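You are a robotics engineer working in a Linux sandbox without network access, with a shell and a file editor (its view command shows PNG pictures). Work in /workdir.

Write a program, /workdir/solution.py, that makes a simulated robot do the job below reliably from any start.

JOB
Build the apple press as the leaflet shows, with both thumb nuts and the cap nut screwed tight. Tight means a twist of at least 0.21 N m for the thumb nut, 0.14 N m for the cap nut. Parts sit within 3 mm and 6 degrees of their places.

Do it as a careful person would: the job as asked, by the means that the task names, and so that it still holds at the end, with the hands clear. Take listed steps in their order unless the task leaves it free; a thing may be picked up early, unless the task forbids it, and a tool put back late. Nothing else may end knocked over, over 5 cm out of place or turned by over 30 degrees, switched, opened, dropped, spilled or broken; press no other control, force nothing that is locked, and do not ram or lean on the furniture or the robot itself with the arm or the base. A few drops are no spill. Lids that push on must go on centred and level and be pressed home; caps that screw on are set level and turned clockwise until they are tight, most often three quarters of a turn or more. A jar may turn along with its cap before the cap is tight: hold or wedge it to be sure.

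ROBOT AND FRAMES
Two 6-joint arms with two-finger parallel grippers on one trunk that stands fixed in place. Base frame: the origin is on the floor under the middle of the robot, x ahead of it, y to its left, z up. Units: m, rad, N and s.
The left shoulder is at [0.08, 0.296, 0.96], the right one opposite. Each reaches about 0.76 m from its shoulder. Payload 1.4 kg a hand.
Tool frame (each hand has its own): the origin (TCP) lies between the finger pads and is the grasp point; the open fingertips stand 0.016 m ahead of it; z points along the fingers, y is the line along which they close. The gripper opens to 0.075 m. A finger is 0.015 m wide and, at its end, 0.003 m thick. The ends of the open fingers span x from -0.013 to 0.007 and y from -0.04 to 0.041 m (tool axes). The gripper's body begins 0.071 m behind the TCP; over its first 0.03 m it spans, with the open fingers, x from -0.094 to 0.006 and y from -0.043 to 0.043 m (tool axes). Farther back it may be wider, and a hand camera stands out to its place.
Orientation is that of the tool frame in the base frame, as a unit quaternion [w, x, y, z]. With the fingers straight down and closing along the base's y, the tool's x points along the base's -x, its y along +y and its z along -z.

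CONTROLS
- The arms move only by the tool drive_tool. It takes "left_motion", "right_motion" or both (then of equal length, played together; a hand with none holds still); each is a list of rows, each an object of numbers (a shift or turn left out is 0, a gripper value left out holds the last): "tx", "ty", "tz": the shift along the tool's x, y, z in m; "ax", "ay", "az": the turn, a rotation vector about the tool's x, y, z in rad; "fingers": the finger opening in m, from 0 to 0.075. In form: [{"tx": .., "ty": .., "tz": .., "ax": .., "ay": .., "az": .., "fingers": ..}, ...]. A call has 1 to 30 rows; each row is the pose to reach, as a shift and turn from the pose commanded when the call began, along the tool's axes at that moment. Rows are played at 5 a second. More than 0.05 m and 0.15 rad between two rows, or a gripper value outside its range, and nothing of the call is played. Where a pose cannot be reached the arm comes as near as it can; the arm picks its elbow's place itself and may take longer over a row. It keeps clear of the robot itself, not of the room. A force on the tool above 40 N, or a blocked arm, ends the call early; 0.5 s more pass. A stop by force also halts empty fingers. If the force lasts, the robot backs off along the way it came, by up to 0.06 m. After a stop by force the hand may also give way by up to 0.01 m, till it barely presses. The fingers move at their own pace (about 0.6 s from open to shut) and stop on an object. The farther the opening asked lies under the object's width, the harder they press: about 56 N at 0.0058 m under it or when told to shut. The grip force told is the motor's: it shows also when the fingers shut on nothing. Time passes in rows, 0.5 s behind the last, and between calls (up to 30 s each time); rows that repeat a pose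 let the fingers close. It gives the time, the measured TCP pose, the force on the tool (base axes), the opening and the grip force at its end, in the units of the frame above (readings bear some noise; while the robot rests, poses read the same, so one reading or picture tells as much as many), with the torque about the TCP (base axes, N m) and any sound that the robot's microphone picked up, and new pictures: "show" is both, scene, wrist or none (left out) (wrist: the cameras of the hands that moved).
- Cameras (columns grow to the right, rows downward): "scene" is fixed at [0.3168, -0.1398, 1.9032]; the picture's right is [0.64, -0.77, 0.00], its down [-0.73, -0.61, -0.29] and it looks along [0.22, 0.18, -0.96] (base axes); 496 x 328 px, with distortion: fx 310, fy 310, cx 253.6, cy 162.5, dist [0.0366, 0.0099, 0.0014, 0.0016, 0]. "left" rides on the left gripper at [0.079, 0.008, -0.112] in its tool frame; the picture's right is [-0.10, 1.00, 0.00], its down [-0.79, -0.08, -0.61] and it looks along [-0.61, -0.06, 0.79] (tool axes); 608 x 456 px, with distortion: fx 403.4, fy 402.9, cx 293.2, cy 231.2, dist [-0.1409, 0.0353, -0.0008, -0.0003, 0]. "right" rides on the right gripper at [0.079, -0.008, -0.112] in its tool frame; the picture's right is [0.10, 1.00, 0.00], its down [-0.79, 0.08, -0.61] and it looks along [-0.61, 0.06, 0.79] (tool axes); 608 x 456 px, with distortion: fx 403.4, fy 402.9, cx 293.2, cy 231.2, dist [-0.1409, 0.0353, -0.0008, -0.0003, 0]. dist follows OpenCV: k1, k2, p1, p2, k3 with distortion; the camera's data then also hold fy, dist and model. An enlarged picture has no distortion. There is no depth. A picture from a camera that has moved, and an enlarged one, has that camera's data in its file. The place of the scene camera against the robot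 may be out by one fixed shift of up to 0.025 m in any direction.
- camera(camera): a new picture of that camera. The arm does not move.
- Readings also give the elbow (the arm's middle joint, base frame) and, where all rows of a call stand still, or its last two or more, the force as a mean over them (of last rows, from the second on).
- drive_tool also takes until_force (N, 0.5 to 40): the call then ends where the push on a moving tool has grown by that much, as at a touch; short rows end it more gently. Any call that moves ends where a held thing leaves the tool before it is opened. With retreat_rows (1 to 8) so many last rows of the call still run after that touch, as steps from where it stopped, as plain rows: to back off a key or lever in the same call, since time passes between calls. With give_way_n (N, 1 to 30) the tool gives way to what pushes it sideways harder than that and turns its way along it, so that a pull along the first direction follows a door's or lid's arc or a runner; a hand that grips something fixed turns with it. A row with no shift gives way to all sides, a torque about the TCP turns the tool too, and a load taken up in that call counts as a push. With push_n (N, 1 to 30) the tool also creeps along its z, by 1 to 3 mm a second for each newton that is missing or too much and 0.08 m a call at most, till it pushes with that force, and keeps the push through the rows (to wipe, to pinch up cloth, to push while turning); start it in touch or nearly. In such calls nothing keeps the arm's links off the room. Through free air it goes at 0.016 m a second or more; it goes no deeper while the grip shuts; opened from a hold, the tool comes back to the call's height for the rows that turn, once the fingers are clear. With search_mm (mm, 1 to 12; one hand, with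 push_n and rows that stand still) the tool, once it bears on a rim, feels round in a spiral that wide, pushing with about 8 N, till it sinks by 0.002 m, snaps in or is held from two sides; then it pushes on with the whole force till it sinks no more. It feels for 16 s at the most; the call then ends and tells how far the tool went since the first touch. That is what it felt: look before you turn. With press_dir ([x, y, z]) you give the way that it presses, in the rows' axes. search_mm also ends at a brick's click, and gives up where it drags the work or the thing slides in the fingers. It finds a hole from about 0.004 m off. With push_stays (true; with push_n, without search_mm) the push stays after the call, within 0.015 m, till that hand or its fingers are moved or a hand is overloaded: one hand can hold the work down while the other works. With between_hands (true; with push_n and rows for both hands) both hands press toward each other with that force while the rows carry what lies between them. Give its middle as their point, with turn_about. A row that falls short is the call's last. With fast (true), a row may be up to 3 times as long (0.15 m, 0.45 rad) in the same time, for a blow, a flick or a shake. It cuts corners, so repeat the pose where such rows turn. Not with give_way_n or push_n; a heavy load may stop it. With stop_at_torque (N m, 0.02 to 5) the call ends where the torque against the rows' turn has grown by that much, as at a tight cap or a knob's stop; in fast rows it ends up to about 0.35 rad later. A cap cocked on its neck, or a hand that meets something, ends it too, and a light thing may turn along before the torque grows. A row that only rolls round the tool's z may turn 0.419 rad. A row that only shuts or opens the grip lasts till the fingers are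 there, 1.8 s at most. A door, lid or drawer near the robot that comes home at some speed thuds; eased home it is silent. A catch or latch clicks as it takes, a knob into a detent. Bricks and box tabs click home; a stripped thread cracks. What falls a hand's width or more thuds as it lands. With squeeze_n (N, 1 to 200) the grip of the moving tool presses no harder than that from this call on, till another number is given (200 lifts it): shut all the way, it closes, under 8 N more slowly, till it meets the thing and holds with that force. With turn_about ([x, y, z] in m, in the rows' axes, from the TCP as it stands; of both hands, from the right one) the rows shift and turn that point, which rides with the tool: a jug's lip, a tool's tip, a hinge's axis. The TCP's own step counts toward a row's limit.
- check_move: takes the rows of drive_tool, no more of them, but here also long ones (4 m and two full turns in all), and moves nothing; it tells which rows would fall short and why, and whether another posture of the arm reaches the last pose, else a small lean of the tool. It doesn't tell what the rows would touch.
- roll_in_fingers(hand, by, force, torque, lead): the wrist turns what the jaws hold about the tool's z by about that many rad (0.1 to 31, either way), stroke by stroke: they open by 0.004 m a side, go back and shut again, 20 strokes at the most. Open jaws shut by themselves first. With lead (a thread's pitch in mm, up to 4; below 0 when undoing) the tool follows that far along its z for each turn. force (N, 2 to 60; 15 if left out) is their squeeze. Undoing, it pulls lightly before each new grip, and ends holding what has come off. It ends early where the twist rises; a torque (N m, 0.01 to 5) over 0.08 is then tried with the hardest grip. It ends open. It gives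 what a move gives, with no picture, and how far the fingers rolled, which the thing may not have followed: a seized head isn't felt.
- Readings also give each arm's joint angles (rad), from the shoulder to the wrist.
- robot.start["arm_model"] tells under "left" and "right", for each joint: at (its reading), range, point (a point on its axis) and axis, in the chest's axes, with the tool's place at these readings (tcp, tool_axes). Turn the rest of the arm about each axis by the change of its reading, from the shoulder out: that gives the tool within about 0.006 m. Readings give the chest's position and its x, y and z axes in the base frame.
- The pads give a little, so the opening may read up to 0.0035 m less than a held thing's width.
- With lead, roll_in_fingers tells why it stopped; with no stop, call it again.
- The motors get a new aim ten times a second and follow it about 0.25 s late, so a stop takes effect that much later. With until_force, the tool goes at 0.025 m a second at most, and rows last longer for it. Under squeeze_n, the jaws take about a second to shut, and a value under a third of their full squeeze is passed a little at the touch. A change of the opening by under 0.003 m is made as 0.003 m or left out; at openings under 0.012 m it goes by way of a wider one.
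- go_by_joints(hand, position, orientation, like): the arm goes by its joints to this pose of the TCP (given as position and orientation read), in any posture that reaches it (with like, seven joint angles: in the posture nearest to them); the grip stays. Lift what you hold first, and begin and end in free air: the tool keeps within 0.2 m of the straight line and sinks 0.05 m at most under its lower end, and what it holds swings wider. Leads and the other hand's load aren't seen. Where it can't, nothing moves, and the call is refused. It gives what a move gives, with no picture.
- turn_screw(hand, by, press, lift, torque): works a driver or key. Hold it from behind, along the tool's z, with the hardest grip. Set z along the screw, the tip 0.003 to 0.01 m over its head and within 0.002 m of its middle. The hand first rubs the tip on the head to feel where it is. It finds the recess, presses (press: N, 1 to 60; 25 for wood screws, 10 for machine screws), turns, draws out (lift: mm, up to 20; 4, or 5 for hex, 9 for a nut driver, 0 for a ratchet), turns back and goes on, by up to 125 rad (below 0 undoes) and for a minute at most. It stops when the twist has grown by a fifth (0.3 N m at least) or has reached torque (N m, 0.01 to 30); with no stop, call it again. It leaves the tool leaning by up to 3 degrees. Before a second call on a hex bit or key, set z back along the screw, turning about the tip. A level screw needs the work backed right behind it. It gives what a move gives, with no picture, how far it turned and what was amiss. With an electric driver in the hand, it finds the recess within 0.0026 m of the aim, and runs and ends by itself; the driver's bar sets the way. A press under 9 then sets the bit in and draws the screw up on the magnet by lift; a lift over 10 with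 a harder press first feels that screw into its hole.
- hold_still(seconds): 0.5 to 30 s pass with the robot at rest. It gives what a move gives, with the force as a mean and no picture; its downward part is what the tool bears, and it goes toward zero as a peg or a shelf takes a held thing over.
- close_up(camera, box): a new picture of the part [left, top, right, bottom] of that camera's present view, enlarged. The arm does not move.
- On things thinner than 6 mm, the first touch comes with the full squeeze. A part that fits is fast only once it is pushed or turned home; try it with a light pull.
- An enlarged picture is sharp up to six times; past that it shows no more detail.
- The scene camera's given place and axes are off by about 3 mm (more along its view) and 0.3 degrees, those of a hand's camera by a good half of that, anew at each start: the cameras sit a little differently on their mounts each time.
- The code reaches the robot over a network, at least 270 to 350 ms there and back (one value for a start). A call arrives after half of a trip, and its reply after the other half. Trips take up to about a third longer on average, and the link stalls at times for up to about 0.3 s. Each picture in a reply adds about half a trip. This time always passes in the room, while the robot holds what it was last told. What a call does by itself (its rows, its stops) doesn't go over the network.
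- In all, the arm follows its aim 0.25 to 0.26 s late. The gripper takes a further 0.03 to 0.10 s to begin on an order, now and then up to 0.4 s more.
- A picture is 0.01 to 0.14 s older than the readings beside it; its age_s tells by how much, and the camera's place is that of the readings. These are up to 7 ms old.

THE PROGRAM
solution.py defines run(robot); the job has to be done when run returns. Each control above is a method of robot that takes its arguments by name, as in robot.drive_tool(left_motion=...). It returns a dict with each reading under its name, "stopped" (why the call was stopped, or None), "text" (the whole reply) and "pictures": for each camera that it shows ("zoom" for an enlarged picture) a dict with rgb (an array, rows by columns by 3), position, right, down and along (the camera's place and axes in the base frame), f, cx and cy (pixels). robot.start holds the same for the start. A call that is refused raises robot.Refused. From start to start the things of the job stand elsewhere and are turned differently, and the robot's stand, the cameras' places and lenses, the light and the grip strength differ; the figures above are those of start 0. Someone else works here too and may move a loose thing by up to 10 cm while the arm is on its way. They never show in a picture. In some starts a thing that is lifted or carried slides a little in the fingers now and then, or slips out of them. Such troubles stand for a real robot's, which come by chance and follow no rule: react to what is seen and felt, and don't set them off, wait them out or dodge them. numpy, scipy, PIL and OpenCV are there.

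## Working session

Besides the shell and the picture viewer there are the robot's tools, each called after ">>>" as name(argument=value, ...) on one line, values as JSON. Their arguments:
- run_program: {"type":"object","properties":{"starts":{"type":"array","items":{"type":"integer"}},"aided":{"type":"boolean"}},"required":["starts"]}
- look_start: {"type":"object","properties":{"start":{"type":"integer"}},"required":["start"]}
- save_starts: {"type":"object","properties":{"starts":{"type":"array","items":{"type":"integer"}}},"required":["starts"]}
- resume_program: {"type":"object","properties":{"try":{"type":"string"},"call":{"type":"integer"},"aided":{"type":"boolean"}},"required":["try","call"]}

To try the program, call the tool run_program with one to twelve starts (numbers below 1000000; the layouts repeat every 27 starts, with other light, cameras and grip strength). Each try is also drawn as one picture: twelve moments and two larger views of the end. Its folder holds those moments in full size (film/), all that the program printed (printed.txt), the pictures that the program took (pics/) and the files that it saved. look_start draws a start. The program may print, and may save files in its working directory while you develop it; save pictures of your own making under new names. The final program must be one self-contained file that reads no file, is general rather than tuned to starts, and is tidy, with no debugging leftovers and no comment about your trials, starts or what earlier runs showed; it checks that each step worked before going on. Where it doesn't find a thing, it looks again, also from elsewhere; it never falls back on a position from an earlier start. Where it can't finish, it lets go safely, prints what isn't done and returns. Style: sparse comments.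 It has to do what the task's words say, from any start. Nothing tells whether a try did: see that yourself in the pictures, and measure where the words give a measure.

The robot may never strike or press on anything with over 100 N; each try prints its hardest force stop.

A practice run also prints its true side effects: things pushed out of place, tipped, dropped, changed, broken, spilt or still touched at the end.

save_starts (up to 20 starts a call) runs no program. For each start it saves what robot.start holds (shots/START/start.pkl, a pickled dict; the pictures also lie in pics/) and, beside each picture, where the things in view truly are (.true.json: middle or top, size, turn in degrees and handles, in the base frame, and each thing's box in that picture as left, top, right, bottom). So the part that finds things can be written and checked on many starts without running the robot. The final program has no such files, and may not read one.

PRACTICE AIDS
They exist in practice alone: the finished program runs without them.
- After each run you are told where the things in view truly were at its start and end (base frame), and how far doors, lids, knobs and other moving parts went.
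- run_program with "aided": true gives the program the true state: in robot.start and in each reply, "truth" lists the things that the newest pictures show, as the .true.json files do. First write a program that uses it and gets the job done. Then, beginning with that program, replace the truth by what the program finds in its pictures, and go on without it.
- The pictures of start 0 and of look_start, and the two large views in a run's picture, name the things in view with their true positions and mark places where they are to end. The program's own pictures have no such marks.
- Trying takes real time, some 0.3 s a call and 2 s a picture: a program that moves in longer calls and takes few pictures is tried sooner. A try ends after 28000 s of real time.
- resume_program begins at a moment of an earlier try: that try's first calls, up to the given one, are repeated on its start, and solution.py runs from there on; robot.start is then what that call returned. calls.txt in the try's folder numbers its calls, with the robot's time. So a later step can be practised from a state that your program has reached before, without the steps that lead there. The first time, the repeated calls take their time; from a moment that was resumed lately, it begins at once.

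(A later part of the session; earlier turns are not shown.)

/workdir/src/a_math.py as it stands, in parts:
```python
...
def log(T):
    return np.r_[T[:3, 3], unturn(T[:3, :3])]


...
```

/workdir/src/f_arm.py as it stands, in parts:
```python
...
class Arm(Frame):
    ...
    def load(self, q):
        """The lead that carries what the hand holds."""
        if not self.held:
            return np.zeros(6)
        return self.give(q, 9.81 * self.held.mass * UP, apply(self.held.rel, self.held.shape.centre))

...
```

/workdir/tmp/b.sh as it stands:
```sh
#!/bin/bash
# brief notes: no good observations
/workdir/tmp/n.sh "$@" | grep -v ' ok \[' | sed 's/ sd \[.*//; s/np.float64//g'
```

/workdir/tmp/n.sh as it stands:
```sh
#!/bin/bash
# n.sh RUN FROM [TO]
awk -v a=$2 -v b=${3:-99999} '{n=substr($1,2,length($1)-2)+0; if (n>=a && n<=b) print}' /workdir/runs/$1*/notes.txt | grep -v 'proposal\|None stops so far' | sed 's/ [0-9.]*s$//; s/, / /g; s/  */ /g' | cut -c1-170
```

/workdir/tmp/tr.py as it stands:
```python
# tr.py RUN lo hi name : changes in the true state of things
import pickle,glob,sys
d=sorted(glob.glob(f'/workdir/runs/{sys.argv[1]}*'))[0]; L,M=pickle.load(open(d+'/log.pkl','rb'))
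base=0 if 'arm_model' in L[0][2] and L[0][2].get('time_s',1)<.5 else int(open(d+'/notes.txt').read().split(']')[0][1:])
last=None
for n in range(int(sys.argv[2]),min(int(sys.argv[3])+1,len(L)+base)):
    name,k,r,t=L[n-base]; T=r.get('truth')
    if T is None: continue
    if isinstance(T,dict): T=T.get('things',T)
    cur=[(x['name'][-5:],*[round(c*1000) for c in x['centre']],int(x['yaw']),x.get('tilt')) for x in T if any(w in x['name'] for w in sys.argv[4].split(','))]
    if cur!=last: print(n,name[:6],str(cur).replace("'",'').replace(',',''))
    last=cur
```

```bash
cd /workdir && awk '{n=substr($1,2,length($1)-2)+0; if (n>=26 && n<=28) print}' runs/037_start35/notes.txt | cut -c1-150; cat src/d_vision.py
```

```text
[26] 54s   check hoop q=0.79 s=1.1 share=0.84 -0.01
[26] 54s   see right f1059 hoop: n=375 q=0.79 s=1.1 ok [-0.0, 0.0, 0.4, -0.1, -0.1, 0.0] 0.10s
[26] 54s   proposal plate 0.12 [ 0.502 -0.26 ]
[26] 54s   proposal plate 0.11 [ 0.68 -0.49]
[26] 54s   proposal plate 0.1 [ 0.63  -0.298]
[26] 54s   proposal thumb nut 0.56 [ 0.529 -0.249]
[26] 54s   proposal thumb nut 0.25 [ 0.515 -0.26 ]
[26] 54s   proposal thumb nut 0.22 [ 0.53  -0.388]
[27] 54s   check thumb nut q=0.79 s=0.2 share=1.00 1.07
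[27] 54s   see right f1612 thumb nut: n=163 q=0.79 s=0.2 ok [-0.0, -0.0, -0.1, -0.1, 0.1, -0.0] 0.11s
[27] 54s   proposal thumb nut 0.22 [ 0.515 -0.26 ]
[27] 54s   proposal thumb nut 0.22 [ 0.53  -0.388]
[27] 54s   proposal thumb nut 0.2 [ 0.545 -0.383]
[28] 54s   check thumb nut q=0.84 s=0.4 share=0.82 0.89
[28] 54s   see right f1612 thumb nut: n=134 q=0.84 s=0.4 ok [-0.0, -0.0, -0.3, -0.0, -0.0, -0.0] 0.14s
[28] 54s   proposal cap nut 0.21 [ 0.546 -0.383]
[28] 54s   proposal cap nut 0.16 [ 0.518 -0.26 ]
[28] 54s   proposal cap nut 0.16 [ 0.532 -0.389]
# ---------------------------------------------------------------- pictures

def camera_pose(picture):
    u, _, v = np.linalg.svd(np.c_[picture['right'], picture['down'], picture['along']])
    return pose(u @ v, picture['position'])


def edge_maps(image):
    """Edge strength for each of eight directions, less the clutter around it."""
    gx, gy = cv2.Sobel(image, -1, 1, 0, scale=1 / 8), cv2.Sobel(image, -1, 0, 1, scale=1 / 8)
    add = np.ones((1, 3), np.float32)
    xx, xy, yy = (cv2.transform(g, add) for g in (gx * gx, gx * gy, gy * gy))
    total = xx + yy + 1e-6
    strength, c2, s2 = total / (total + 25), (xx - yy) / total, 2 * xy / total
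    maps = []
    for a in np.arange(8) * np.pi / 4:
        share = (1 + float(np.cos(a)) * c2 + float(np.sin(a)) * s2) / 2
        share *= share
        e = cv2.GaussianBlur(strength * share * share, (0, 0), 0.8)
        maps.append(e - 0.7 * cv2.blur(e, (11, 11)))
    return np.array(maps)


def direction_bins(normals):
    return np.round(np.arctan2(normals[:, 1], normals[:, 0]) / (np.pi / 8)).astype(int) % 8


class Lens:
    def __init__(self, picture):
        self.size = np.array(picture['rgb'].shape[1::-1])
        self.f = np.array([picture['f'], picture.get('fy', picture['f'])])
        self.c = np.array([picture['cx'], picture['cy']]) - 0.5
        self.dist = np.array(picture.get('dist', np.zeros(5)), float)

    def pixels(self, C):
        z = np.maximum(C[..., 2], 1e-3)
        x, y = C[..., 0] / z, C[..., 1] / z
        k1, k2, p1, p2, k3 = self.dist
        r2 = np.minimum(x * x + y * y, 1.5)
        g = 1 + r2 * (k1 + r2 * (k2 + r2 * k3))
        return np.stack([x * g + 2 * p1 * x * y + p2 * (r2 + 2 * x * x),
                         y * g + p1 * (r2 + 2 * y * y) + 2 * p2 * x * y], -1) * self.f + self.c

    def inside(self, uv, border=3):
        return ((uv > border) & (uv < self.size - 1 - border)).all(-1)


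class View(Lens):
    """A picture, and what stood between its camera and the work when it was taken."""

    def __init__(self, picture, camera):
        super().__init__(picture)
        self.camera, self.rgb = camera, picture['rgb']
        self.image = cv2.GaussianBlur(np.sqrt(self.rgb.astype(np.float32) + 4) * 16, (0, 0), 0.7)
        self._maps = {}

    def maps(self, shrink):
        if shrink not in self._maps:
            image = self.image
            if shrink > 1:
                image = cv2.resize(cv2.GaussianBlur(image, (0, 0), 0.4 * shrink), None, fx=1 / shrink, fy=1 / shrink)
            self._maps[shrink] = edge_maps(image)
        return self._maps[shrink]

    def peaks(self, uv, normals, reach):
        """Places and strengths of the edges that cross each normal."""
        steps = np.arange(-reach - 2, reach + 3)
        profile = 0
        for side in (-1.5, 0, 1.5):
            at = (uv + side * normals[:, ::-1] * [-1, 1])[:, None] + normals[:, None] * steps[:, None]
            at = at.astype(np.float32)
            profile += cv2.remap(self.image, at[..., 0], at[..., 1], cv2.INTER_LINEAR,
                                 borderMode=cv2.BORDER_REPLICATE) / 3
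        slope = norm(profile[:, 2:] - profile[:, :-2]) / 2
        a, b, c = slope[:, :-2], slope[:, 1:-1], slope[:, 2:]
        top = (b > a) & (b >= c) & (b > 1.2)
        place = steps[2:-2] + np.where(top, 0.5 * (a - c) / np.minimum(a - 2 * b + c, -1e-6), 0)
        return place, np.where(top, b * b / (b * b + 16), 0)


class Match:
    """Fits a shape to a view, from a pose T in the camera's frame with covariance S."""

    def __init__(self, view, shape, T, S, screens):
        self.view, self.shape, self.screens = view, shape, screens
        self.prior, self.T, self.S = T, T, S
        A = adjoint(pose(p=shape.centre))
        self.loose = 1.5 * S + A @ spread(0.6, 0.6, 0.3, 0.3) @ A.T
        self.quality, self.count, self.share, self.surprise = 0.0, 0, 0.0, 0.0
        self.information = self.pull = None

    def sample(self, spacing):
        eye = inv(self.T)[:3, 3]
        self.scale = self.view.f[0] / norm(eye - self.shape.centre)
        P, D, E = self.shape.outline(eye, spacing / self.scale)
        length = norm(np.cross(D, eye - P)) / norm(eye - P)
        even = np.diff(np.floor(np.cumsum(length)), prepend=0) > 0
        P, D, E = P[even], D[even], E[even]
        C = apply(self.T, P)
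        inside = self.view.inside(self.view.pixels(C)) & (C[:, 2] > 0.02)
        keep = np.flatnonzero(inside)[::inside.sum() // 900 + 1]
        facing = keep[~self.shape.hides(P[keep], eye)]
        keep = facing[~self.screens(C[facing])]
        self.P, self.D, self.count = P[keep], D[keep], len(keep)
        self.edges = E[keep, None] == np.unique(E[keep])
        self.share = inside.mean() * len(keep) / max(len(facing), 1)
        return self.count >= 12

    def linearise(self):
        """Pixels, their normals, and how the pixels move with the pose."""
        C, R = apply(self.T, self.P), self.T[:3, :3]
        uv = self.view.pixels(C)
        G = np.stack([self.view.pixels(C + 1e-5 * axis) - uv for axis in R.T], -1) / 1e-5
        along = np.einsum('nuc,nc->nu', G, self.D)
        normals = along[:, ::-1] * [1, -1] / (norm(along)[:, None] + 1e-9)
        return uv, normals, np.concatenate([G, np.cross(self.P[:, None], G)], -1)

    def search(self):
        """Beam search through the likely poses, from coarse edge maps to fine ones."""
        rng = np.random.default_rng(0)
        root = np.linalg.cholesky(self.loose)
        J = self.linearise()[2].reshape(-1, 6) @ root
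        _, blur, axes = np.linalg.svd(J / np.sqrt(self.count), full_matrices=False)
        if blur[0] < 1.5:
            return True
        root = root @ axes.T
        shrink = int(2 ** np.clip(np.floor(np.log2(blur[0] / 3)), 0, 3))
        beam = best = np.zeros(6)
        width = np.full(6, 1.4)
        for shrink in [s for s in (8, 4, 2, 1) for _ in range(2) if s <= shrink]:
            pick = slice(None, None, self.count // 200 + 1)
            uv, normals, J = (a[pick] for a in self.linearise())
            beam = np.atleast_2d(beam)
            trials = beam[np.arange(2500) % len(beam)] + width * (blur > 0.4) * rng.standard_normal((2500, 6))
            trials[:len(beam)] = beam
            maps = self.view.maps(shrink)
            shifts = ((trials - best) @ root.T).astype(np.float32)
            x, y = (np.clip((uv[:, k] + 0.5 + shifts @ J[:, k].T.astype(np.float32)) / shrink, 0,
                            maps.shape[2 - k] - 1).astype(int) for k in (0, 1))
            score = maps[direction_bins(normals), y, x].mean(1) - 0.002 * (trials ** 2).sum(1)
            beam = trials[np.argsort(-score)[:25]]
            best, width = beam[0], np.minimum(0.9 * shrink / np.maximum(blur, 1e-6), 0.7)
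            self.T = self.prior @ exp(root @ best)
        return self.sample(5)

    def run(self):
        if not self.sample(5) or not self.search():
            return self
        # Three more unknowns take up how much the thing is wider, deeper or taller than its model.
        priors = block_diag(np.linalg.inv(self.loose), np.eye(3) / (0.2 * MM) ** 2)
        for width in (2.0, 1.4, 1.0, 0.8):
            uv, normals, J = self.linearise()
            J = np.einsum('nu,nuc->nc', normals, J)
            J = np.c_[J, J[:, :3] * np.tanh((self.P - self.shape.centre) / (3 * MM))]
            place, strength = self.view.peaks(uv, normals, int(3 * width + 1))
            strength *= self.view.inside(uv)[:, None]
            noise = (0.3 ** 2 + (0.12 * MM * self.scale) ** 2) * max(self.count / 25, 1)
            offset, step = np.r_[log(inv(self.prior) @ self.T), 0, 0, 0], np.zeros(9)
            for _ in range(6):
                w = strength * np.exp(-0.5 * ((place - (J @ step)[:, None]) / width) ** 2)
                total = w.sum(1)
                target, weight = (w * place).sum(1) / (total + 1e-9), total / (total + 0.15)
                W = J.T * weight / noise
                step = np.linalg.solve(W @ J + priors, W @ target - priors @ offset)
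            self.T = self.T @ exp(step[:6])
        self.quality = weight.mean()
        self.weigh(np.c_[J[:, :6], target - J[:, :6] @ step[:6], J[:, 6:], self.edges], weight / noise)
        return self

    def weigh(self, A, weight):
        """What the fit tells of the pose, given that sizes and whole edges may be a little off."""
        H = (A.T * weight) @ A
        slack = np.r_[[0.2 * MM] * 3, np.full(len(H) - 10, 0.2 * MM * self.scale)]
        H = H[:7, :7] - H[:7, 7:] @ np.linalg.solve(H[7:, 7:] + np.diag(slack ** -2), H[7:, :7])
        self.information, self.pull = H[:6, :6], H[:6, 6]
        offset = log(inv(self.prior) @ self.T)
        tug = self.tug(offset, self.S)
        rest = self.S @ tug - offset
        self.surprise = np.sqrt(tug @ self.S @ tug + rest @ self.information @ rest + 1e-9)

    def tug(self, offset, S):
        return np.linalg.solve(np.eye(6) + self.information @ S, self.information @ offset + self.pull)

    @property
    def good(self):
        return self.quality > (0.55 if self.surprise < 6 else 0.64) + 4 / max(self.count, 1)
```

```bash
cd /workdir && sed -n 60,156p src/b_shapes.py
```

```text
    def tube(self, outer, inner, z0, z1, skip=()):
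        for k in range(len(outer)):
            if k not in skip:
                piece = np.array([outer[k - 1], outer[k], inner[k], inner[k - 1]])
                self.solid(level(piece, z0), level(piece, z1))

    def done(self):
        self.lines = np.array(self.lines).reshape(-1, 2, 3)
        self.circles = np.array(self.circles).reshape(-1, 4)
        hulls = [ConvexHull(H) for H in self.hulls]
        faces = [np.unique(np.round(H.equations, 7), axis=0) for H in hulls]
        self.faces = np.array([np.resize(F, (max(map(len, faces)), 4)) for F in faces])
        self.low = np.array([H.min(0) for H in self.hulls])
        self.high = np.array([H.max(0) for H in self.hulls])
        self.corners = np.vstack(self.hulls)
        self.centre = (self.low.min(0) + self.high.max(0)) / 2
        self.radius = norm(self.corners - self.centre).max()
        self._triangles = np.vstack([H.points[H.simplices] for H in hulls])
        self._skins = {}
        return self

    def skin(self, step):
        """Points spread over the surface."""
        if step not in self._skins:
            points = []
            for a, b, c in self._triangles:
                n = int(max(norm(b - a), norm(c - a), norm(c - b)) / (0.7 * step)) + 1
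                i, j = np.triu_indices(n + 1)
                points.append(a + np.outer(i, b - a) / n + np.outer(j - i, c - a) / n)
            P = np.vstack([self.corners] + points)
            keep = np.unique(np.round(P / step).astype(int) @ [1, 1 << 10, 1 << 20], return_index=True)[1]
            self._skins[step] = np.vstack([np.unique(self.corners, axis=0), P[keep[keep >= len(self.corners)]]])
        return self._skins[step]

    def outline(self, eye, step):
        """Points and directions along every edge and silhouette, and the edge that each is on."""
        lines = [self.lines]
        for x, y, z0, z1, r in self.cones:
            d = np.hypot(eye[0] - x, eye[1] - y)
            if d > r:
                for side in (-1, 1):
                    a = np.arctan2(eye[1] - y, eye[0] - x) + side * np.arccos(r / d)
                    lines.append([[[x + r * np.cos(a), y + r * np.sin(a), z] for z in (z0, z1)]])
        lines = np.vstack(lines)
        along = lines[:, 1] - lines[:, 0]
        i, t = self._divide(norm(along), step)
        P, D, E = [lines[i, 0] + t[:, None] * along[i]], [along[i] / norm(along[i])[:, None]], [i]
        i, t = self._divide(2 * np.pi * self.circles[:, 3], step)
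        out = np.c_[np.cos(2 * np.pi * t), np.sin(2 * np.pi * t), 0 * t]
        P.append(self.circles[i, :3] + self.circles[i, 3:] * out)
        D.append(np.cross(UP, out))
        E.append(len(lines) + i)
        for R, r, z in self.tori:
            out = level(ngon(1, int(2 * np.pi * R / step) + 1), 0)
            core = R * out + z * UP
            across, height = ((eye - core) * out).sum(1), eye[2] - z
            for side in (-1, 1):
                b = np.arctan2(height, across) + side * np.arccos(np.minimum(r / np.hypot(height, across), 1))
                P.append(core + r * (np.cos(b)[:, None] * out + np.sin(b)[:, None] * UP))
                D.append(np.cross(UP, out))
                E.append(np.full(len(out), len(lines) + len(self.circles) + len(E)))
        return np.vstack(P), np.vstack(D), np.concatenate(E)

    @staticmethod
    def _divide(lengths, step):
        n = (lengths / step + 0.7).astype(int)
        i = np.repeat(np.arange(len(n)), n)
        return i, (np.arange(len(i)) - (np.cumsum(n) - n)[i] + 0.5) / n[i]

    def hides(self, P, eye, grow=-0.3 * MM):
        """Which of the points lie behind this shape, seen from the eye."""
        V = eye - P
        C = (self.low + self.high) / 2 - eye
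        nearest = np.clip(-(V @ C.T) / (V * V).sum(1)[:, None], 0, 1)
        gap = (C * C).sum(1) + 2 * nearest * (V @ C.T) + nearest ** 2 * (V * V).sum(1)[:, None]
        i, k = np.nonzero(gap < (norm(self.high - self.low) / 2 + abs(grow)) ** 2)
        F = self.faces[k]
        a = np.einsum('nfc,nc->nf', F[..., :3], P[i]) + F[..., 3] - grow
        b = np.einsum('nfc,nc->nf', F[..., :3], V[i])
        b[np.abs(b) < 1e-9] = 1e-9
        enter = np.where(b < 0, -a / b, 0).max(1, initial=0)
        leave = np.where(b > 0, -a / b, 1).min(1, initial=1)
        hidden = np.zeros(len(P), bool)
        hidden[i[enter < leave]] = True
        return hidden

    def distance(self, P, radii, cap):
        """The least distance of the spheres from this shape, up to the cap."""
        near = norm(np.maximum(np.maximum(self.low.min(0) - P, P - self.high.max(0)), 0)) < cap + radii
        P, radii = P[near], radii[near]
        box = norm(np.maximum(np.maximum(self.low - P[:, None], P[:, None] - self.high), 0))
        i, k = np.nonzero(box < cap + radii[:, None])
        F = self.faces[k]
        d = (np.einsum('nfc,nc->nf', F[..., :3], P[i]) + F[..., 3]).max(1, initial=-1)
        return (np.where(d > 0, np.maximum(d, box[i, k]), d) - radii[i]).min(initial=cap)
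```

```bash
cd /workdir && tmp/b.sh 037_start29 333 372 | grep -v "nudge" | cut -c1-130; python tmp/tr.py 037_start29 340 490 plate | head -20
```

```text
[337] 684s reach miss [ 2. -0.9 1.6] [0.6 -0.6 0.1]
[338] 685s reach miss [1.8 1.3 1.4] [0.3 -0.9 -0.1]
[340] 688s closed 25.8 of 26.3 57.6
[343] 696s stand by 0.73 [(0.92) (0.89) (0.88) (0.82)]
[345] 696s error [-2.5 0.9 117.4 0.1 0.6 -0.0]
[349] 702s error [0.4 2.3 115.0 0.1 -1.4 0.8]
[349] 702s trim [-0.8 2.0 -0.0 -0.0 0.0 0.8] at 13.0
[350] 705s trim [1.2 -0.3 -0.0 -0.4 -0.1 -0.1] at 15.8
[351] 707s swung to 94.0 0.5 [-0.5 -0.5 88.3 -0.5 1.3 -0.2]
[355] 711s see left f1132 plate: n=29 q=0.57 s=2.0 BAD [0.3 -0.6 0.0 -0.3 1.3 0.3]
[355] 711s error [3.4 2.2 24.2 0.2 -1.7 0.2]
[355] 711s trim [0.2 1.8 -0.0 0.1 -0.3 0.2] at 12.2
[356] 715s trim [-0.1 -1.0 -0.0 -0.5 -0.2 -0.2] at 12.7
[357] 717s swung to 12.0 0.0 [-1.0 -1.2 6.7 -0.6 0.3 -0.2]
[362] 724s error [-0.5 1.4 2.0 3.4 -2.5 -0.0]
[362] 724s placed plate [-0.5 1.4 2.0 3.4 -2.5 -0.0]
[362] 724s plan right plate cost 1.0 pitch 25 width 26.3 [0. 0. 0.062]
[364] 730s see right f786 plate: n=130 q=0.56 s=2.7 BAD [-0.6 -0.7 0.8 -0.6 0.4 -0.1]
[364] 730s SETBACK the plate is not where it was reach
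[369] 744s recognise plate q=0.79 s=3.0 share=0.28
[372] 748s recognise plate q=0.07 s=1.1 share=1.00
340 drive_ [(plate 438 -169 775 -91 0)]
341 drive_ [(plate 436 -169 804 -91 0)]
342 drive_ [(plate 494 -10 951 -62 1)]
346 drive_ [(plate 495 -8 948 -62 1)]
350 drive_ [(plate 498 -9 951 -63 2)]
351 drive_ [(plate 496 -10 921 -63 2)]
352 drive_ [(plate 496 -7 859 -63 1)]
356 drive_ [(plate 498 -9 859 -63 1)]
357 drive_ [(plate 495 -12 840 -63 1)]
358 drive_ [(plate 495 -11 841 -63 1)]
359 drive_ [(plate 495 -12 835 -63 0)]
```

```bash
cd /workdir && cat > tmp/c4.py <<'E'
import pickle,glob,sys,numpy as np,re
for d in sorted(glob.glob(f'/workdir/runs/{sys.argv[1]}*')):
    L,M=pickle.load(open(d+'/log.pkl','rb'))
    cks=[(int(f.split('ck_')[1][:4]),f.split('_')[-1][:-4]) for f in sorted(glob.glob(d+'/ck_*'))]
    out=[]; last={}
    for n,(name,k,r,t) in enumerate(L):
        T=r.get('truth') or []
        if isinstance(T,dict): T=T['things']
        for x in T: last[x['name']]=np.array(x['centre'])*1000
        for c,s in cks:
            if c==n and s in('hoop','plate','beam','nut2','clear'):
                o=last['socket ring']
                out.append(s[:4]+' h'+str((last['basket hoop']-o)[:2].round().astype(int))+('' if s=='hoop' else ' p'+str((last['pressing plate']-o)[:2].round().astype(int))))
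    print(d[-2:],re.sub(r'\[ ','[',re.sub(' +',' ',' | '.join(out))))
T=L[0][2]['truth']; T=T['things'] if isinstance(T,dict) else T
print({x['name']:(x['size'],x['foot_top_z']) for x in T})
E
python tmp/c4.py 037; tmp/b.sh 037_start36 272 356 | grep -v "nudge" | cut -c1-110; python tmp/tr.py 037_start36 290 356 hoop,ring
```

```text
22 hoop h[0 0] | plat h[0 0] p[-2 -2] | beam h[0 0] p[-2 -2] | nut2 h[0 0] p[-2 -2] | clea h[0 0] p[-2 -2]
23 hoop h[0 0] | plat h[0 0] p[-2 -1]
24 hoop h[0 0] | plat h[0 -1] p[-1 -1] | beam h[0 -1] p[-1 -1]
26 hoop h[2 2] | plat h[2 2] p[-2 -3] | beam h[1 1] p[-1 -3] | nut2 h[1 1] p[-1 -3] | clea h[1 1] p[-1 -3]
29 hoop h[0 0] | plat h[-1 0] p[-1 -3] | beam h[-1 0] p[-1 -3] | nut2 h[-1 0] p[-1 -3] | clea h[-1 0] p[-1 -3]
31 hoop h[3 0] | plat h[3 0] p[3 0] | beam h[3 0] p[3 0] | nut2 h[2 1] p[3 0] | clea h[2 1] p[3 0]
32 hoop h[-1 -1] | plat h[-1 -1] p[-3 -2] | beam h[-1 -1] p[-3 -2] | nut2 h[-1 0] p[-3 -1] | clea h[-1 0] p[-3 -1]
33 hoop h[0 0] | plat h[0 0] p[0 -1] | beam h[0 0] p[0 -1] | nut2 h[0 0] p[0 -1] | clea h[0 0] p[0 -1]
35 hoop h[3 1] | plat h[2 1] p[-1 -2] | beam h[2 1] p[-1 -2] | nut2 h[2 1] p[-1 -2] | clea h[2 1] p[-1 -2]
36 hoop h[3 -1] | plat h[2 -1] p[-2 -2] | beam h[2 -1] p[-2 -2] | nut2 h[1 -1] p[-2 -2] | clea h[1 -1] p[-2 -2]
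37 hoop h[1 0] | plat h[1 0] p[-3 -2] | beam h[1 0] p[-3 -2] | nut2 h[1 0] p[-3 -1] | clea h[1 0] p[-3 -1]
38 hoop h[-1 0] | plat h[-1 0] p[0 -2] | beam h[-1 0] p[0 -2] | nut2 h[-1 1] p[0 -2] | clea h[-1 1] p[0 -1]
{'press stand': ([0.228, 0.2, 0.212], [0.74, 0.952]), 'socket ring': ([0.135, 0.135, 0.02], [0.74, 0.76]), 'oak stave': ([0.014, 0.035, 0.11], [0.75, 0.86]), 'basket hoop': ([0.128, 0.128, 0.026], [0.74, 0.766]), 'pressing plate': ([0.094, 0.094, 0.069], [0.74, 0.809]), 'press beam': ([0.23, 0.04, 0.107], [0.755, 0.862]), 'hand wheel': ([0.107, 0.107, 0.014], [0.74, 0.754]), 'thumb nut': ([0.029, 0.029, 0.017], [0.74, 0.757])}
[277] 607s reach miss [-0. -1.4 -0.3] [0.2 0.0 0.0]
[278] 608s closed 2.6 of 2.8 49.2
[282] 624s stand by -0.61 [(1.12) (0.97) (0.85) (0.84)]
[285] 628s see left f1241 stave: n=51 q=0.63 s=1.4 BAD [0.2 0.3 -0.1 1.0 -0.7 0.0]
[285] 628s see right f580 stave: n=15 q=0.62 s=3.5 BAD [-0.4 0.1 0.7 0.0 -0.5 0.2]
[285] 628s error [-2.0 4.5 19.8 1.8 2.4 -0.6]
[289] 635s see left f1257 stave: n=130 q=0.61 s=13.0 BAD [0.1 0.1 1.0 -1.2 -0.1 -0.3]
[289] 635s see left f1257 stave: n=61 q=0.62 s=1.3 BAD [-0.0 -0.0 0.6 0.2 0.4 -0.2]
[289] 635s error [-4.0 -0.2 20.8 -0.5 0.7 -0.7]
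[289] 635s trim [-4.2 0.4 -0.0 0.1 0.9 -0.7] at 5.3
[290] 640s trim [-3.2 0.9 -0.0 0.2 0.6 -0.5] at 5.8
[291] 642s trim [-2.0 0.4 -0.0 0.0 0.3 -0.2] at 6.5
[292] 644s trim [-0.6 -1.4 -0.0 -0.0 0.0 -0.1] at 11.5
[293] 646s trim [-0.8 0.3 -0.0 0.2 0.0 0.0] at 9.7
[295] 646s error [-0.6 -0.7 24.7 -0.9 -0.3 0.1]
[295] 646s trim [-0.9 0.3 -0.0 0.1 -0.0 0.1] at 9.2
[296] 650s swung to 7.5 0.5 [-1.2 2.0 3.7 1.3 0.3 0.1]
[300] 654s error [-1.6 0.8 4.3 -0.2 0.8 -0.2]
[300] 654s trim [-1.8 1.2 -0.0 0.2 0.9 -0.2] at 3.3
[301] 659s trim [-1.4 0.1 -0.0 -0.1 0.8 -0.2] at 3.1
[302] 661s trim [-0.5 -1.8 -0.0 -0.5 0.6 -0.3] at 10.6
[303] 663s trim [-1.3 4.2 -0.0 0.8 0.7 -0.1] at 9.4
[304] 665s trim [-0.5 1.7 -0.0 0.3 0.6 -0.1] at 11.2
[305] 667s trim [-0.3 0.8 -0.0 0.1 0.5 -0.1] at 11.1
[306] 669s swung to 1.0 8 [1.9 -6.1 2.5 -1.1 0.1 -0.1]
[311] 674s see right f597 stave: n=42 q=0.41 s=2.2 BAD [-0.5 0.1 -0.3 -0.6 -1.3 0.5]
[311] 674s error [2.6 -4.6 0.1 0.2 -0.2 -0.5]
[311] 674s placed hoop [2.6 -4.6 0.1 0.2 -0.2 -0.5]
[311] 674s plan right hoop cost 2.1 pitch 25 width 2.8 [-0.063 0. 0.025]
[314] 687s reach miss [0.9 0.6 6.6] [-0.4 -0.9 -0.0]
[315] 689s reach miss [0.2 0.7 4. ] [-0.5 -1.2 -0.0]
[317] 693s SETBACK the fingers met something at the hoop take
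[321] 702s see right f1003 ring: n=14 q=0.83 s=1.5 BAD [-0.2 -0.1 -0.1 -0.0 -0.3 0.2]
[321] 702s error [0.0 0.0 0.0 0.0 0.0 0.0]
[324] 710s see left f1060 ring: n=15 q=0.77 s=1.0 BAD [-0.5 0.1 0.2 -0.1 0.1 0.0]
[324] 710s error [1.4 -2.4 1.7 0.5 -0.0 -0.7]
[324] 710s placed hoop [1.4 -2.4 1.7 0.5 -0.0 -0.7]
[324] 710s plan right hoop cost 2.2 pitch 32 width 2.8 [0.044 0.044 0.025]
[327] 721s reach miss [-0.3 0.2 -0.4] [-0.1 0.0 0.2]
[328] 723s closed 2.3 of 2.8 49.3
[331] 728s stand by -0.61 [(0.9) (0.71) (0.71) -inf]
[334] 734s see left f1272 stave: n=52 q=0.62 s=1.2 BAD [0.3 -0.4 -0.2 0.2 -0.5 -0.4]
[334] 734s error [-2.2 6.2 23.4 3.8 0.5 -0.0]
[338] 741s see left f1267 stave: n=17 q=0.61 s=4.0 BAD [0.4 0.3 1.0 0.7 2.0 -0.2]
[338] 741s error [0.3 4.5 20.4 0.3 -0.5 0.3]
[338] 741s trim [0.0 4.9 -0.0 0.8 -0.2 0.3] at 4.9
[339] 746s trim [-0.0 3.0 -0.0 0.4 -0.1 0.2] at 6.4
[340] 748s trim [0.2 0.9 -0.0 0.0 -0.0 0.1] at 8.0
[342] 748s see left f1276 stave: n=16 q=0.78 s=2.1 BAD [0.3 -0.6 -0.3 0.0 -0.6 -0.1]
[342] 748s see right f556 stave: n=50 q=0.60 s=1.3 BAD [-0.1 -0.3 0.2 0.1 -0.0 -0.0]
[342] 748s see right f556 stave: n=40 q=0.63 s=0.8 BAD [-0.4 -0.2 0.0 -0.1 0.2 -0.2]
[342] 748s error [0.2 0.2 22.8 -0.7 -0.4 0.0]
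[342] 748s trim [-0.2 0.9 -0.0 -0.0 -0.0 0.0] at 7.3
[343] 753s swung to 7.5 0.5 [-1.1 2.2 2.9 1.1 0.7 0.0]
[347] 756s see left f1267 ring: n=13 q=0.83 s=2.6 BAD [-0.0 0.5 -0.4 0.8 0.3 0.1]
[347] 756s see left f1267 stave: n=30 q=0.66 s=2.7 BAD [0.0 0.0 0.3 0.5 2.8 0.0]
[347] 756s see left f1267 stave: n=60 q=0.58 s=2.0 BAD [0.2 -0.6 0.2 1.2 1.0 -0.3]
[347] 756s see left f1267 stave: n=27 q=0.67 s=2.6 BAD [-0.2 -0.1 -0.2 -1.3 1.4 -0.8]
[347] 756s error [-1.4 3.2 4.7 0.2 0.3 -0.2]
[347] 756s trim [-1.7 3.6 -0.0 0.6 0.5 -0.2] at 3.7
[348] 761s trim [0.3 0.5 -0.0 0.0 0.1 -0.2] at 5.7
[350] 761s see left f1257 stave: n=37 q=0.38 s=3.0 BAD [0.3 0.1 0.7 -2.5 0.2 0.3]
[350] 761s see right f558 stave: n=134 q=0.67 s=6.0 BAD [-0.5 0.2 0.3 -0.2 -0.4 -0.0]
[350] 761s error [0.6 -0.2 6.2 -0.6 -0.2 -0.2]
[350] 761s trim [0.1 0.5 -0.0 -0.1 0.2 -0.2] at 5.2
[351] 766s swung to 1.0 8 [0.7 -0.4 -0.1 -0.2 0.1 -0.2]
[356] 771s error [-0.9 -2.0 0.1 0.2 0.0 -0.4]
[356] 771s placed hoop [-0.9 -2.0 0.1 0.2 0.0 -0.4]
[356] 771s STEP plate
[356] 771s plan right plate cost 0.3 pitch 32 width 26.3 [0. 0. 0.062]
290 drive_ [( ring 510 16 790 -81 0) ( hoop 509 13 908 8 1)]
291 drive_ [( ring 510 16 790 -81 0) ( hoop 510 14 909 8 1)]
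292 drive_ [( ring 510 16 790 -81 0) ( hoop 512 17 914 9 2)]
293 drive_ [( ring 510 16 790 -81 0) ( hoop 510 16 912 9 1)]
296 drive_ [( ring 510 16 790 -81 0) ( hoop 508 15 890 9 1)]
297 drive_ [( ring 510 16 790 -81 0) ( hoop 509 15 891 8 1)]
301 drive_ [( ring 510 16 790 -81 0) ( hoop 510 15 892 8 1)]
302 drive_ [( ring 510 16 790 -81 0) ( hoop 512 17 899 8 2)]
303 drive_ [( ring 510 16 790 -81 0) ( hoop 506 16 898 8 1)]
304 drive_ [( ring 510 16 790 -81 0) ( hoop 509 17 899 8 1)]
305 drive_ [( ring 510 16 790 -81 0) ( hoop 510 17 899 8 1)]
306 drive_ [( ring 511 17 790 -81 0) ( hoop 515 19 889 8 1)]
308 drive_ [( ring 511 17 790 -81 0) ( hoop 514 20 887 8 0)]
328 drive_ [( ring 511 17 790 -82 0) ( hoop 514 22 888 7 1)]
329 drive_ [( ring 511 17 790 -82 0) ( hoop 508 18 911 7 3)]
331 drive_ [( ring 511 17 790 -82 0) ( hoop 505 15 910 8 4)]
332 drive_ [( ring 511 17 790 -82 0) ( hoop 505 14 910 8 4)]
335 drive_ [( ring 511 17 790 -82 0) ( hoop 506 16 907 9 0)]
339 drive_ [( ring 511 17 790 -82 0) ( hoop 508 16 909 9 0)]
340 drive_ [( ring 511 17 790 -82 0) ( hoop 510 17 910 8 1)]
343 drive_ [( ring 511 17 790 -82 0) ( hoop 508 16 889 8 1)]
344 drive_ [( ring 511 17 790 -82 0) ( hoop 508 15 892 9 0)]
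348 drive_ [( ring 511 17 790 -82 0) ( hoop 511 17 893 8 1)]
351 drive_ [( ring 511 17 790 -82 0) ( hoop 511 18 887 8 0)]
353 drive_ [( ring 511 17 790 -82 0) ( hoop 514 16 887 8 0)]
```

```bash
cd /workdir && cat > tmp/c5.py <<'E'
import pickle,glob,sys,numpy as np,re
what={'hoop':'basket hoop','plate':'pressing plate'}[sys.argv[2]]
for d in sorted(glob.glob(f'/workdir/runs/{sys.argv[1]}*')):
    L,M=pickle.load(open(d+'/log.pkl','rb')); N=open(d+'/notes.txt').read().split('\n')
    base=0 if L[0][2].get('time_s',1)<.5 else int(N[0].split(']')[0][1:])
    for i,l in enumerate(N):
      if 'placed '+sys.argv[2] in l:
        sw=[x for x in N[:i] if 'swung' in x or 'lowered' in x][-1]; pl=[x for x in N[:i] if ' plan ' in x][-1]
        n0=int(sw.split(']')[0][1:])-base; out=[]; last={}
        for n in range(n0-20,min(n0+4,len(L))):
            T=L[n][2].get('truth') or []
            if isinstance(T,dict): T=T['things']
            for x in T: last[x['name']]=np.array(x['centre'])*1000
            if n>=n0-1:
                r=L[n][2]; s='right' if 'right' in pl else 'left'
                out.append(str((last[what]-last['socket ring']).round().astype(int))+(str(((np.array(r[s+'_position'])-p)*1000).round().astype(int)) if n>n0 and n<n0+3 else ''))
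                p=np.array(r.get(s+'_position',p if n>=n0 else 0))
        print(d[-2:],n0+base,re.sub(r'\[ ','[',re.sub(' +',' ',' > '.join(out))),pl.split('cost')[1][4:].replace('width',''))
E
python tmp/c5.py 037 hoop;python tmp/c5.py 037 plate
```

```text
22 287 [1 0 108] > [0 0 97] > [0 0 97][0 -1 0] > [0 0 97][0 0 0] > [0 0 97]  pitch 32  2.8 [-0.044 -0.044  0.025]
23 313 [0 0 106] > [0 0 97] > [0 0 97][0 0 0] > [0 0 97][0 0 0] > [0 0 97]  pitch 32  2.8 [-0.044 -0.044  0.025]
24 316 [0 -1 105] > [0 -1 97] > [0 -1 97][0 0 0] > [0 0 97][0 0 0] > [0 0 97]  pitch 40  2.8 [-0.044 -0.044  0.025]
26 309 [0 1 108] > [2 2 99] > [2 2 99][0 0 0] > [2 2 97][1 0 0] > [2 2 97]  pitch 48  2.8 [-0.044 -0.044  0.025]
29 327 [-1 0 103] > [0 1 97] > [0 0 97][0 0 0] > [0 0 97][0 0 0] > [0 0 97]  pitch 40  2.8 [0.    0.063 0.025]
31 295 [-1 0 104] > [3 0 99] > [3 0 99][1 -1 0] > [3 0 97][1 1 0] > [3 0 97]  pitch 48  2.8 [0.    0.063 0.025]
32 305 [-1 0 103] > [-2 0 97] > [-2 0 97][0 0 0] > [-1 -1 97][0 0 0] > [-1 -1 97]  pitch 32  2.8 [-0.044 -0.044  0.025]
33 281 [0 0 106] > [0 0 97] > [0 0 97][0 -1 1] > [0 0 97][0 0 0] > [0 0 97]  pitch 32  2.8 [-0.044 -0.044  0.025]
35 339 [1 0 106] > [3 1 97] > [3 1 97][1 -2 0] > [3 1 97][0 0 0] > [3 1 97]  pitch 40  2.8 [-0.044 -0.044  0.025]
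36 306 [0 1 109] > [4 2 99] > [4 2 99][0 -1 1] > [3 3 97][0 0 0] > [3 3 97]  pitch 40  2.8 [-0.044 -0.044  0.025]
36 306 [0 1 109] > [4 2 99] > [4 2 99][0 -1 1] > [3 3 97][0 0 0] > [3 3 97]  pitch 25  2.8 [-0.063  0.     0.025]
36 351 [0 0 103] > [0 1 97] > [0 1 97][0 0 0] > [3 -1 97][1 1 1] > [3 -1 97]  pitch 32  2.8 [0.044 0.044 0.025]
37 282 [1 0 109] > [1 0 97] > [1 0 97][0 0 0] > [1 0 97][1 1 0] > [1 0 97]  pitch 32  2.8 [-0.044 -0.044  0.025]
38 294 [-1 0 102] > [-1 0 97] > [-1 0 97][0 0 0] > [-1 0 97][0 0 0] > [-1 0 97]  pitch 40  2.8 [0.    0.063 0.025]
22 316 [3 1 74] > [-1 -1 51] > [-1 -1 51][0 0 0] > [-2 -2 45][0 0 0] > [-2 -2 45]  pitch 32  26.3 [0.    0.    0.062]
23 336 [2 1 67] > [-1 -1 52] > [-1 -1 52][0 0 0] > [-2 -1 45][1 0 0] > [-2 -1 45]  pitch 32  26.3 [0.    0.    0.062]
24 344 [1 0 67] > [-2 -2 53] > [-2 -2 53][0 0 0] > [-2 -3 45][0 0 0] > [-2 -3 45]  pitch 32  26.3 [0.    0.    0.062]
24 370 [0 0 59] > [-1 -1 55] > [0 -1 55][0 -1 0] > [-1 -1 45][1 0 0] > [-1 -1 45]  pitch 32  26.3 [0.    0.    0.062]
26 340 [3 0 73] > [-1 -2 50] > [-1 -2 50][0 0 0] > [-2 -3 45][0 0 0] > [-2 -3 45]  pitch 32  26.3 [0.    0.    0.062]
29 357 [2 0 69] > [-1 -3 50] > [-1 -2 51][1 0 1] > [-1 -3 45][0 0 0] > [-1 -3 45]  pitch 32  26.3 [0.    0.    0.062]
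29 357 [2 0 69] > [-1 -3 50] > [-1 -2 51][1 0 1] > [-1 -3 45][0 0 0] > [-1 -3 45]  pitch 25  26.3 [0.    0.    0.062]
31 327 [2 1 66] > [0 -1 57] > [0 -1 57][0 0 0] > [3 0 45][0 0 0] > [3 0 45]  pitch 32  26.3 [0.    0.    0.062]
32 332 [2 1 70] > [-1 -1 53] > [-1 -1 53][0 0 0] > [-3 -2 45][0 0 0] > [-3 -2 45]  pitch 32  26.3 [0.    0.    0.062]
33 325 [3 1 69] > [0 -1 54] > [0 -1 54][0 0 0] > [0 -1 45][1 0 0] > [0 -1 45]  pitch 32  26.3 [0.    0.    0.062]
35 370 [2 0 68] > [-1 -2 54] > [-1 -2 54][0 0 0] > [-1 -2 45][1 -1 0] > [-1 -2 45]  pitch 32  26.3 [0.    0.    0.062]
36 384 [0 0 69] > [-2 -2 55] > [-2 -2 55][0 0 0] > [-2 -2 45][1 1 0] > [-2 -2 45]  pitch 32  26.3 [0.    0.    0.062]
37 308 [2 2 69] > [-1 -1 51] > [-1 -1 51][0 0 0] > [-3 -2 45][1 0 0] > [-3 -2 45]  pitch 32  26.3 [0.    0.    0.062]
38 324 [2 1 66] > [0 -1 51] > [0 -1 51][0 0 0] > [0 -2 45][1 -1 0] > [0 -2 45]  pitch 32  26.3 [0.    0.    0.062]
```

```bash
cd /workdir && cat tmp/fc.py; cat tmp/ov.py; sed -n 30,90p dev/off.py; tmp/n.sh 037_start29 358 369 | cut -c1-120
```

```text
exec(open('/workdir/dev/off.py').read())
def cap2(neck=10.2, R=13.4, z0=6.0, z1=16.2, rb=12.6, zb=5.1, r2=12.6, z2=17.1, r1=11.2, r3=9.9, z3=20, zn=0.3):
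    s = Shape()
    s.cylinder(neck, zn, zb, ends=(0,))
    s.cylinder(R, z0, z1, ends=(0, 1))
    s.circle(rb, zb)
    s.circle(r2, z2)
    s.circle(r1, z2)
    s.circle(r3, z3)
    s.solid(level(ngon(11), z1), level(ngon(r3 - 0.5), z3 - 0.3), level(ngon(4), 22.5))
    return s.done()
views=[]
for run,ns in (('034_start47',(567,574)),('034_start28',(622,)),('034_start34',(581,602)),('034_start34',(605,)),('034_start34',(644,))):
  d = rundir(run); L, M = pickle.load(open(d + '/log.pkl', 'rb')); S = pickle.load(open(d + '/seen.pkl', 'rb'))
  for n in ns:
    V=[]
    for s in [s for s in S if s['n']==n and s['body']=='cap nut']:
        c = n if L[n][1]['camera']==s['cam'] else n-1
        v=View(list(unpack(L[c][2])['pictures'].values())[0],None); v.hand=s['hands']
        W=[T for k,T,me in s['all'] if me][0]
        v.T=W@inv(s['T']); V.append(v); oth=[(k.shape,T) for k,T,me in s['all'] if not me]
    par,Ts,B=fit_dims(cap2,V,W,['neck','R','z0','z1','rb','zb','r2','z2','r1','r3','z3'],others=oth,body_sd=(.5,.3,.2,.1),sched=(4,3,2,1.5,1.2),wp=2)
    views+=[overlay(v,cap2(**par),T,1.0,oth)[::-1,::-1] for v,T in zip(V,Ts)]
sheet(views,3)
# ov.py RUN calls cols scale [names] : pictures with the fitted edges of the last observation of each body
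import sys
exec(open('/workdir/dev/off.py').read())
d = rundir(sys.argv[1]); L, M = pickle.load(open(d + '/log.pkl', 'rb')); S = pickle.load(open(d + '/seen.pkl', 'rb'))
calls = [int(c) for c in sys.argv[2].split(',')]; cols = int(sys.argv[3]); sc = float(sys.argv[4]); names = sys.argv[5].split(',') if len(sys.argv) > 5 else None
first = min(s['n'] for s in S); base = 0
if 'arm_model' not in L[0][2] or len(L) - 1 < max(s['n'] for s in S): base = int(open(d + '/notes.txt').read().split(']')[0][1:])
KN = {k.name: k for k in (STAND, BEAM, RING, HOOP, PLATE, WHEEL, NUT, CAP, STAVE, RACK)}
I = []
for c in calls:
    p = list(unpack(L[c - base][2])['pictures'].values())[0]; v = View(p, None); im = canvas(v, sc); cam = L[c - base][1].get('camera')
    nxt = L[c + 1 - base] if c + 1 - base < len(L) else ('', {})
    ns = (c, c + 1) if nxt[0] in ('camera', 'close_up') and nxt[1].get('camera') != cam else (c,)
    for s in S:
        if s['n'] in ns and s['cam'] == cam and (names is None or s['body'] in names) and s['count'] >= 12 and 'hand' not in s['body']:
            v.T = s['camT']; v.hand = s['hands']; kind = ([k for k, T, me in s['all'] if me] + [KN[s['body']]])[0]
            overlay(v, kind.shape, s['T'], sc, [(k.shape, T) for k, T, me in s['all'] if not me], im, (0, 255, 0) if s['good'] else (0, 0, 255))
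    if cam != 'scene': im = np.ascontiguousarray(im[::-1, ::-1])
    cv2.putText(im, str(c), (5, 20), 0, 0.7, (255, 255, 0), 2); I.append(im)
sheet(I, cols)
def canvas(view, sc=1.0, gam=0.7):
    im = (255 * (view.rgb[:, :, ::-1] / 255.) ** gam).astype(np.uint8)
    return cv2.resize(im, None, fx=sc, fy=sc, interpolation=cv2.INTER_CUBIC if sc >= 1 else cv2.INTER_AREA)
def draw(im, m, sc=1.0, col=(0, 255, 0), T=None):
    if not hasattr(m, 'P'): return im
    for u in m.view.pixels(apply(m.T if T is None else T, m.P)): cv2.circle(im, tuple(np.round(((u + .5) * sc - .5) * 16).astype(int)), 11, col, -1, cv2.LINE_AA, 4)
    return im
def sheet(I, cols, name='tmp/s.png'):
    H = max(i.shape[0] for i in I); W = max(i.shape[1] for i in I)
    I = [cv2.copyMakeBorder(i, 0, H - i.shape[0], 0, W - i.shape[1], 0) for i in I]
    while len(I) % cols: I.append(I[0] * 0)
    cv2.imwrite('/workdir/' + name, np.vstack([np.hstack(I[i:i + cols]) for i in range(0, len(I), cols)]))
def truth_of(s):
    T = {}
    for c in ('scene', 'left', 'right'):
        for t in json.load(open(f'/workdir/shots/{s % 27}/pics/000_{c}.true.json'))['things']: T.setdefault(t['name'], set()).add((*t['centre'], t['yaw']))
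    return T
class Shot:
    def __init__(self, s): self.start = pickle.load(open(f'/workdir/shots/{s}/start.pkl', 'rb'))
import inspect, io, contextlib
def views_of(run_):
    """replays a run; gives {call: (view, camera pose, hand shape, hand pose)} and the world"""
    V = {}; W = []; old = Eyes.shoot
    def shoot(self, camera, *a, **k):
        v = old(self, camera, *a, **k); W[:] = [self.world]
        arm = camera.parent; v.T = camera.T.copy(); v.hand = [(arm.hand.shape, arm.T.copy())] if arm else []; V[_m.ROBOT.n] = v
        return v
    Eyes.shoot = shoot
    global HOOK
    def HOOK(w, v, b, m): v.T = v.camera.T.copy()
    with contextlib.redirect_stdout(io.StringIO()): replay(run_)
    Eyes.shoot = old
    return V, W[0]
def seen_points(v, sh, T, others=(), px=5):
    eye = inv(T)[:3, 3]; P, D, _ = sh.outline(eye, px * norm(eye - sh.centre) / v.f[0]); C = apply(T, P); uv = v.pixels(C)
    ok = v.inside(uv) & (C[:, 2] > 0.02); i = np.flatnonzero(ok); ok[i] = ~sh.hides(P[i], eye)
    for o, To in list(v.hand) + list(others):
        To = inv(To) @ v.T; i = np.flatnonzero(ok); ok[i] = ~o.hides(apply(To, C[i]), To[:3, 3], 0.3 * MM)
    t = v.pixels(apply(T, P + 1e-4 * D)) - uv; t /= norm(t)[:, None] + 1e-12
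    return P, uv, np.c_[t[:, 1], -t[:, 0]], ok
def fit_dims(make, views, B, free, par={}, sched=(10, 7, 5, 3, 2, 1.5, 1.2), others=(), body_sd=(5, .3, .05, 3), view_sd=(0.7, 0.1), wp=0.2):
    par = {**{k: p.default for k, p in inspect.signature(make).parameters.items()}, **par}; p0 = dict(par); nf = len(free); nv = len(views)
    X = np.zeros(6 + 6 * nv); Lw = np.r_[np.full(nf, wp), 1 / np.diag(spread(*body_sd)), np.tile(1 / np.diag(spread(view_sd[0], view_sd[0], view_sd[1], view_sd[1])), nv)] * 8
    def Tof(X, m): return exp(X[6 + 6 * m:12 + 6 * m]) @ inv(views[m].T) @ B @ exp(X[:6])
    div = Shape._divide
    for sig in sched:
        sh = make(**par); shs = [make(**{**par, k: par[k] + 0.02}) for k in free]; Js = []; pos = []; st = []
        for m, v in enumerate(views):
            T = Tof(X, m); rec = []
            def d1(l, s): rec.append(div(l, s)); return rec[-1]
            Shape._divide = staticmethod(d1); P, uv, n, ok = seen_points(v, sh, T, others); J = np.zeros((len(P), nf + len(X))); eye = inv(T)[:3, 3]
            for k, s2 in enumerate(shs):
                it = iter(rec); Shape._divide = staticmethod(lambda l, s: next(it)); P2 = s2.outline(eye, 5 * norm(eye - sh.centre) / v.f[0])[0]
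                if len(P2) == len(P): J[:, k] = ((v.pixels(apply(T, P2)) - uv) * n).sum(1) / 0.02
            Shape._divide = staticmethod(div)
            for k in list(range(6)) + list(range(6 + 6 * m, 12 + 6 * m)):
                X2 = X.copy(); X2[k] += 1e-5; J[:, nf + k] = ((v.pixels(apply(Tof(X2, m), P)) - uv) * n).sum(1) / 1e-5
            a, b = v.peaks(uv[ok], n[ok], 31); Js.append(J[ok]); pos.append(a); st.append(b)
        J = np.vstack(Js); pos = np.vstack(pos); a = np.vstack(st); x = np.zeros(J.shape[1]); off = np.r_[[par[k] - p0[k] for k in free], X]
        for it in range(8):
            w = a * np.exp(-.5 * ((pos - (J @ x)[:, None]) / sig) ** 2); Wt = w.sum(1); r = (w * pos).sum(1) / (Wt + 1e-9); Wt = Wt / (Wt + .15) / sig ** 2
[362] 724s see left f1209 stand: n=174 q=0.71 s=3.7 ok [0.5 -0.9 0.3 -0.0 -0.0 0.1]
[362] 724s see left f1209 hoop: n=230 q=0.81 s=0.8 ok [-0.1 -0.1 -0.0 -0.1 0.0 -0.3]
[362] 724s see right f979 stand: n=83 q=0.80 s=1.8 ok [-0.6 -1.8 0.3 0.1 0.3 0.2]
[362] 724s see right f979 hoop: n=297 q=0.86 s=2.8 ok [-0.2 0.4 -0.9 -0.1 0.1 0.2]
[362] 724s see left f1209 plate: n=28 q=0.76 s=4.9 ok [-0.5 0.6 1.4 4.0 -2.5 0.0]
[362] 724s see right f979 plate: n=19 q=0.87 s=3.6 ok [-0.5 2.0 0.3 -0.2 -0.0 -0.0]
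[362] 724s error [-0.5 1.4 2.0 3.4 -2.5 -0.0] sd [0.189 0.358 0.168 0.268 0.148 1.118]
[362] 724s placed plate [-0.5 1.4 2.0 3.4 -2.5 -0.0]
[362] 724s plan right plate cost 1.0 pitch 25 width 26.3 [0. 0. 0.062]
[364] 730s see right f786 plate: n=130 q=0.56 s=2.7 BAD [-0.6 -0.7 0.8 -0.6 0.4 -0.1]
[364] 730s SETBACK the plate is not where it was reach
[368] 744s see right f403 stand: n=269 q=0.70 s=1.7 ok [0.5 -0.2 -0.6 -0.2 -0.2 -0.2]
[369] 744s recognise plate q=0.79 s=3.0 share=0.28
```

```bash
cd /workdir/tmp/w1 && python ../ov.py 037_start29 361,362,364,369,335,345 3 0.85 plate
```

```text
Traceback (most recent call last):
  File "/workdir/tmp/w1/../ov.py", line 11, in <module>
    p = list(unpack(L[c - base][2])['pictures'].values())[0]; v = View(p, None); im = canvas(v, sc); cam = L[c - base][1].get('camera')
        ~~~~~~~~~~~~~~~~~~~~~~~~~~~~~~~~~~~~~~~~~~~~~~~~~^^^
IndexError: list index out of range
```

```bash
cd /workdir/tmp/w1 && python ../ov.py 037_start29 361,362,364,369,336,345 3 0.85 plate 2>&1 | tail -1; grep -n "^33[3-9]\|^34[0-9]" ../../runs/037_start29/calls.txt | cut -c1-60
```

```text
333:333 677.7 s drive_tool
334:334 678.0 s close_up
335:335 680.6 s drive_tool
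336:336 680.9 s close_up
337:337 683.6 s drive_tool
338:338 685.3 s drive_tool
339:339 686.9 s drive_tool
340:340 688.1 s drive_tool
341:341 690.4 s drive_tool
342:342 695.2 s drive_tool
343:343 696.5 s drive_tool
344:344 697.0 s close_up
345:345 697.5 s close_up
346:346 700.7 s drive_tool
347:347 701.7 s drive_tool
348:348 702.0 s close_up
349:349 702.6 s close_up
```

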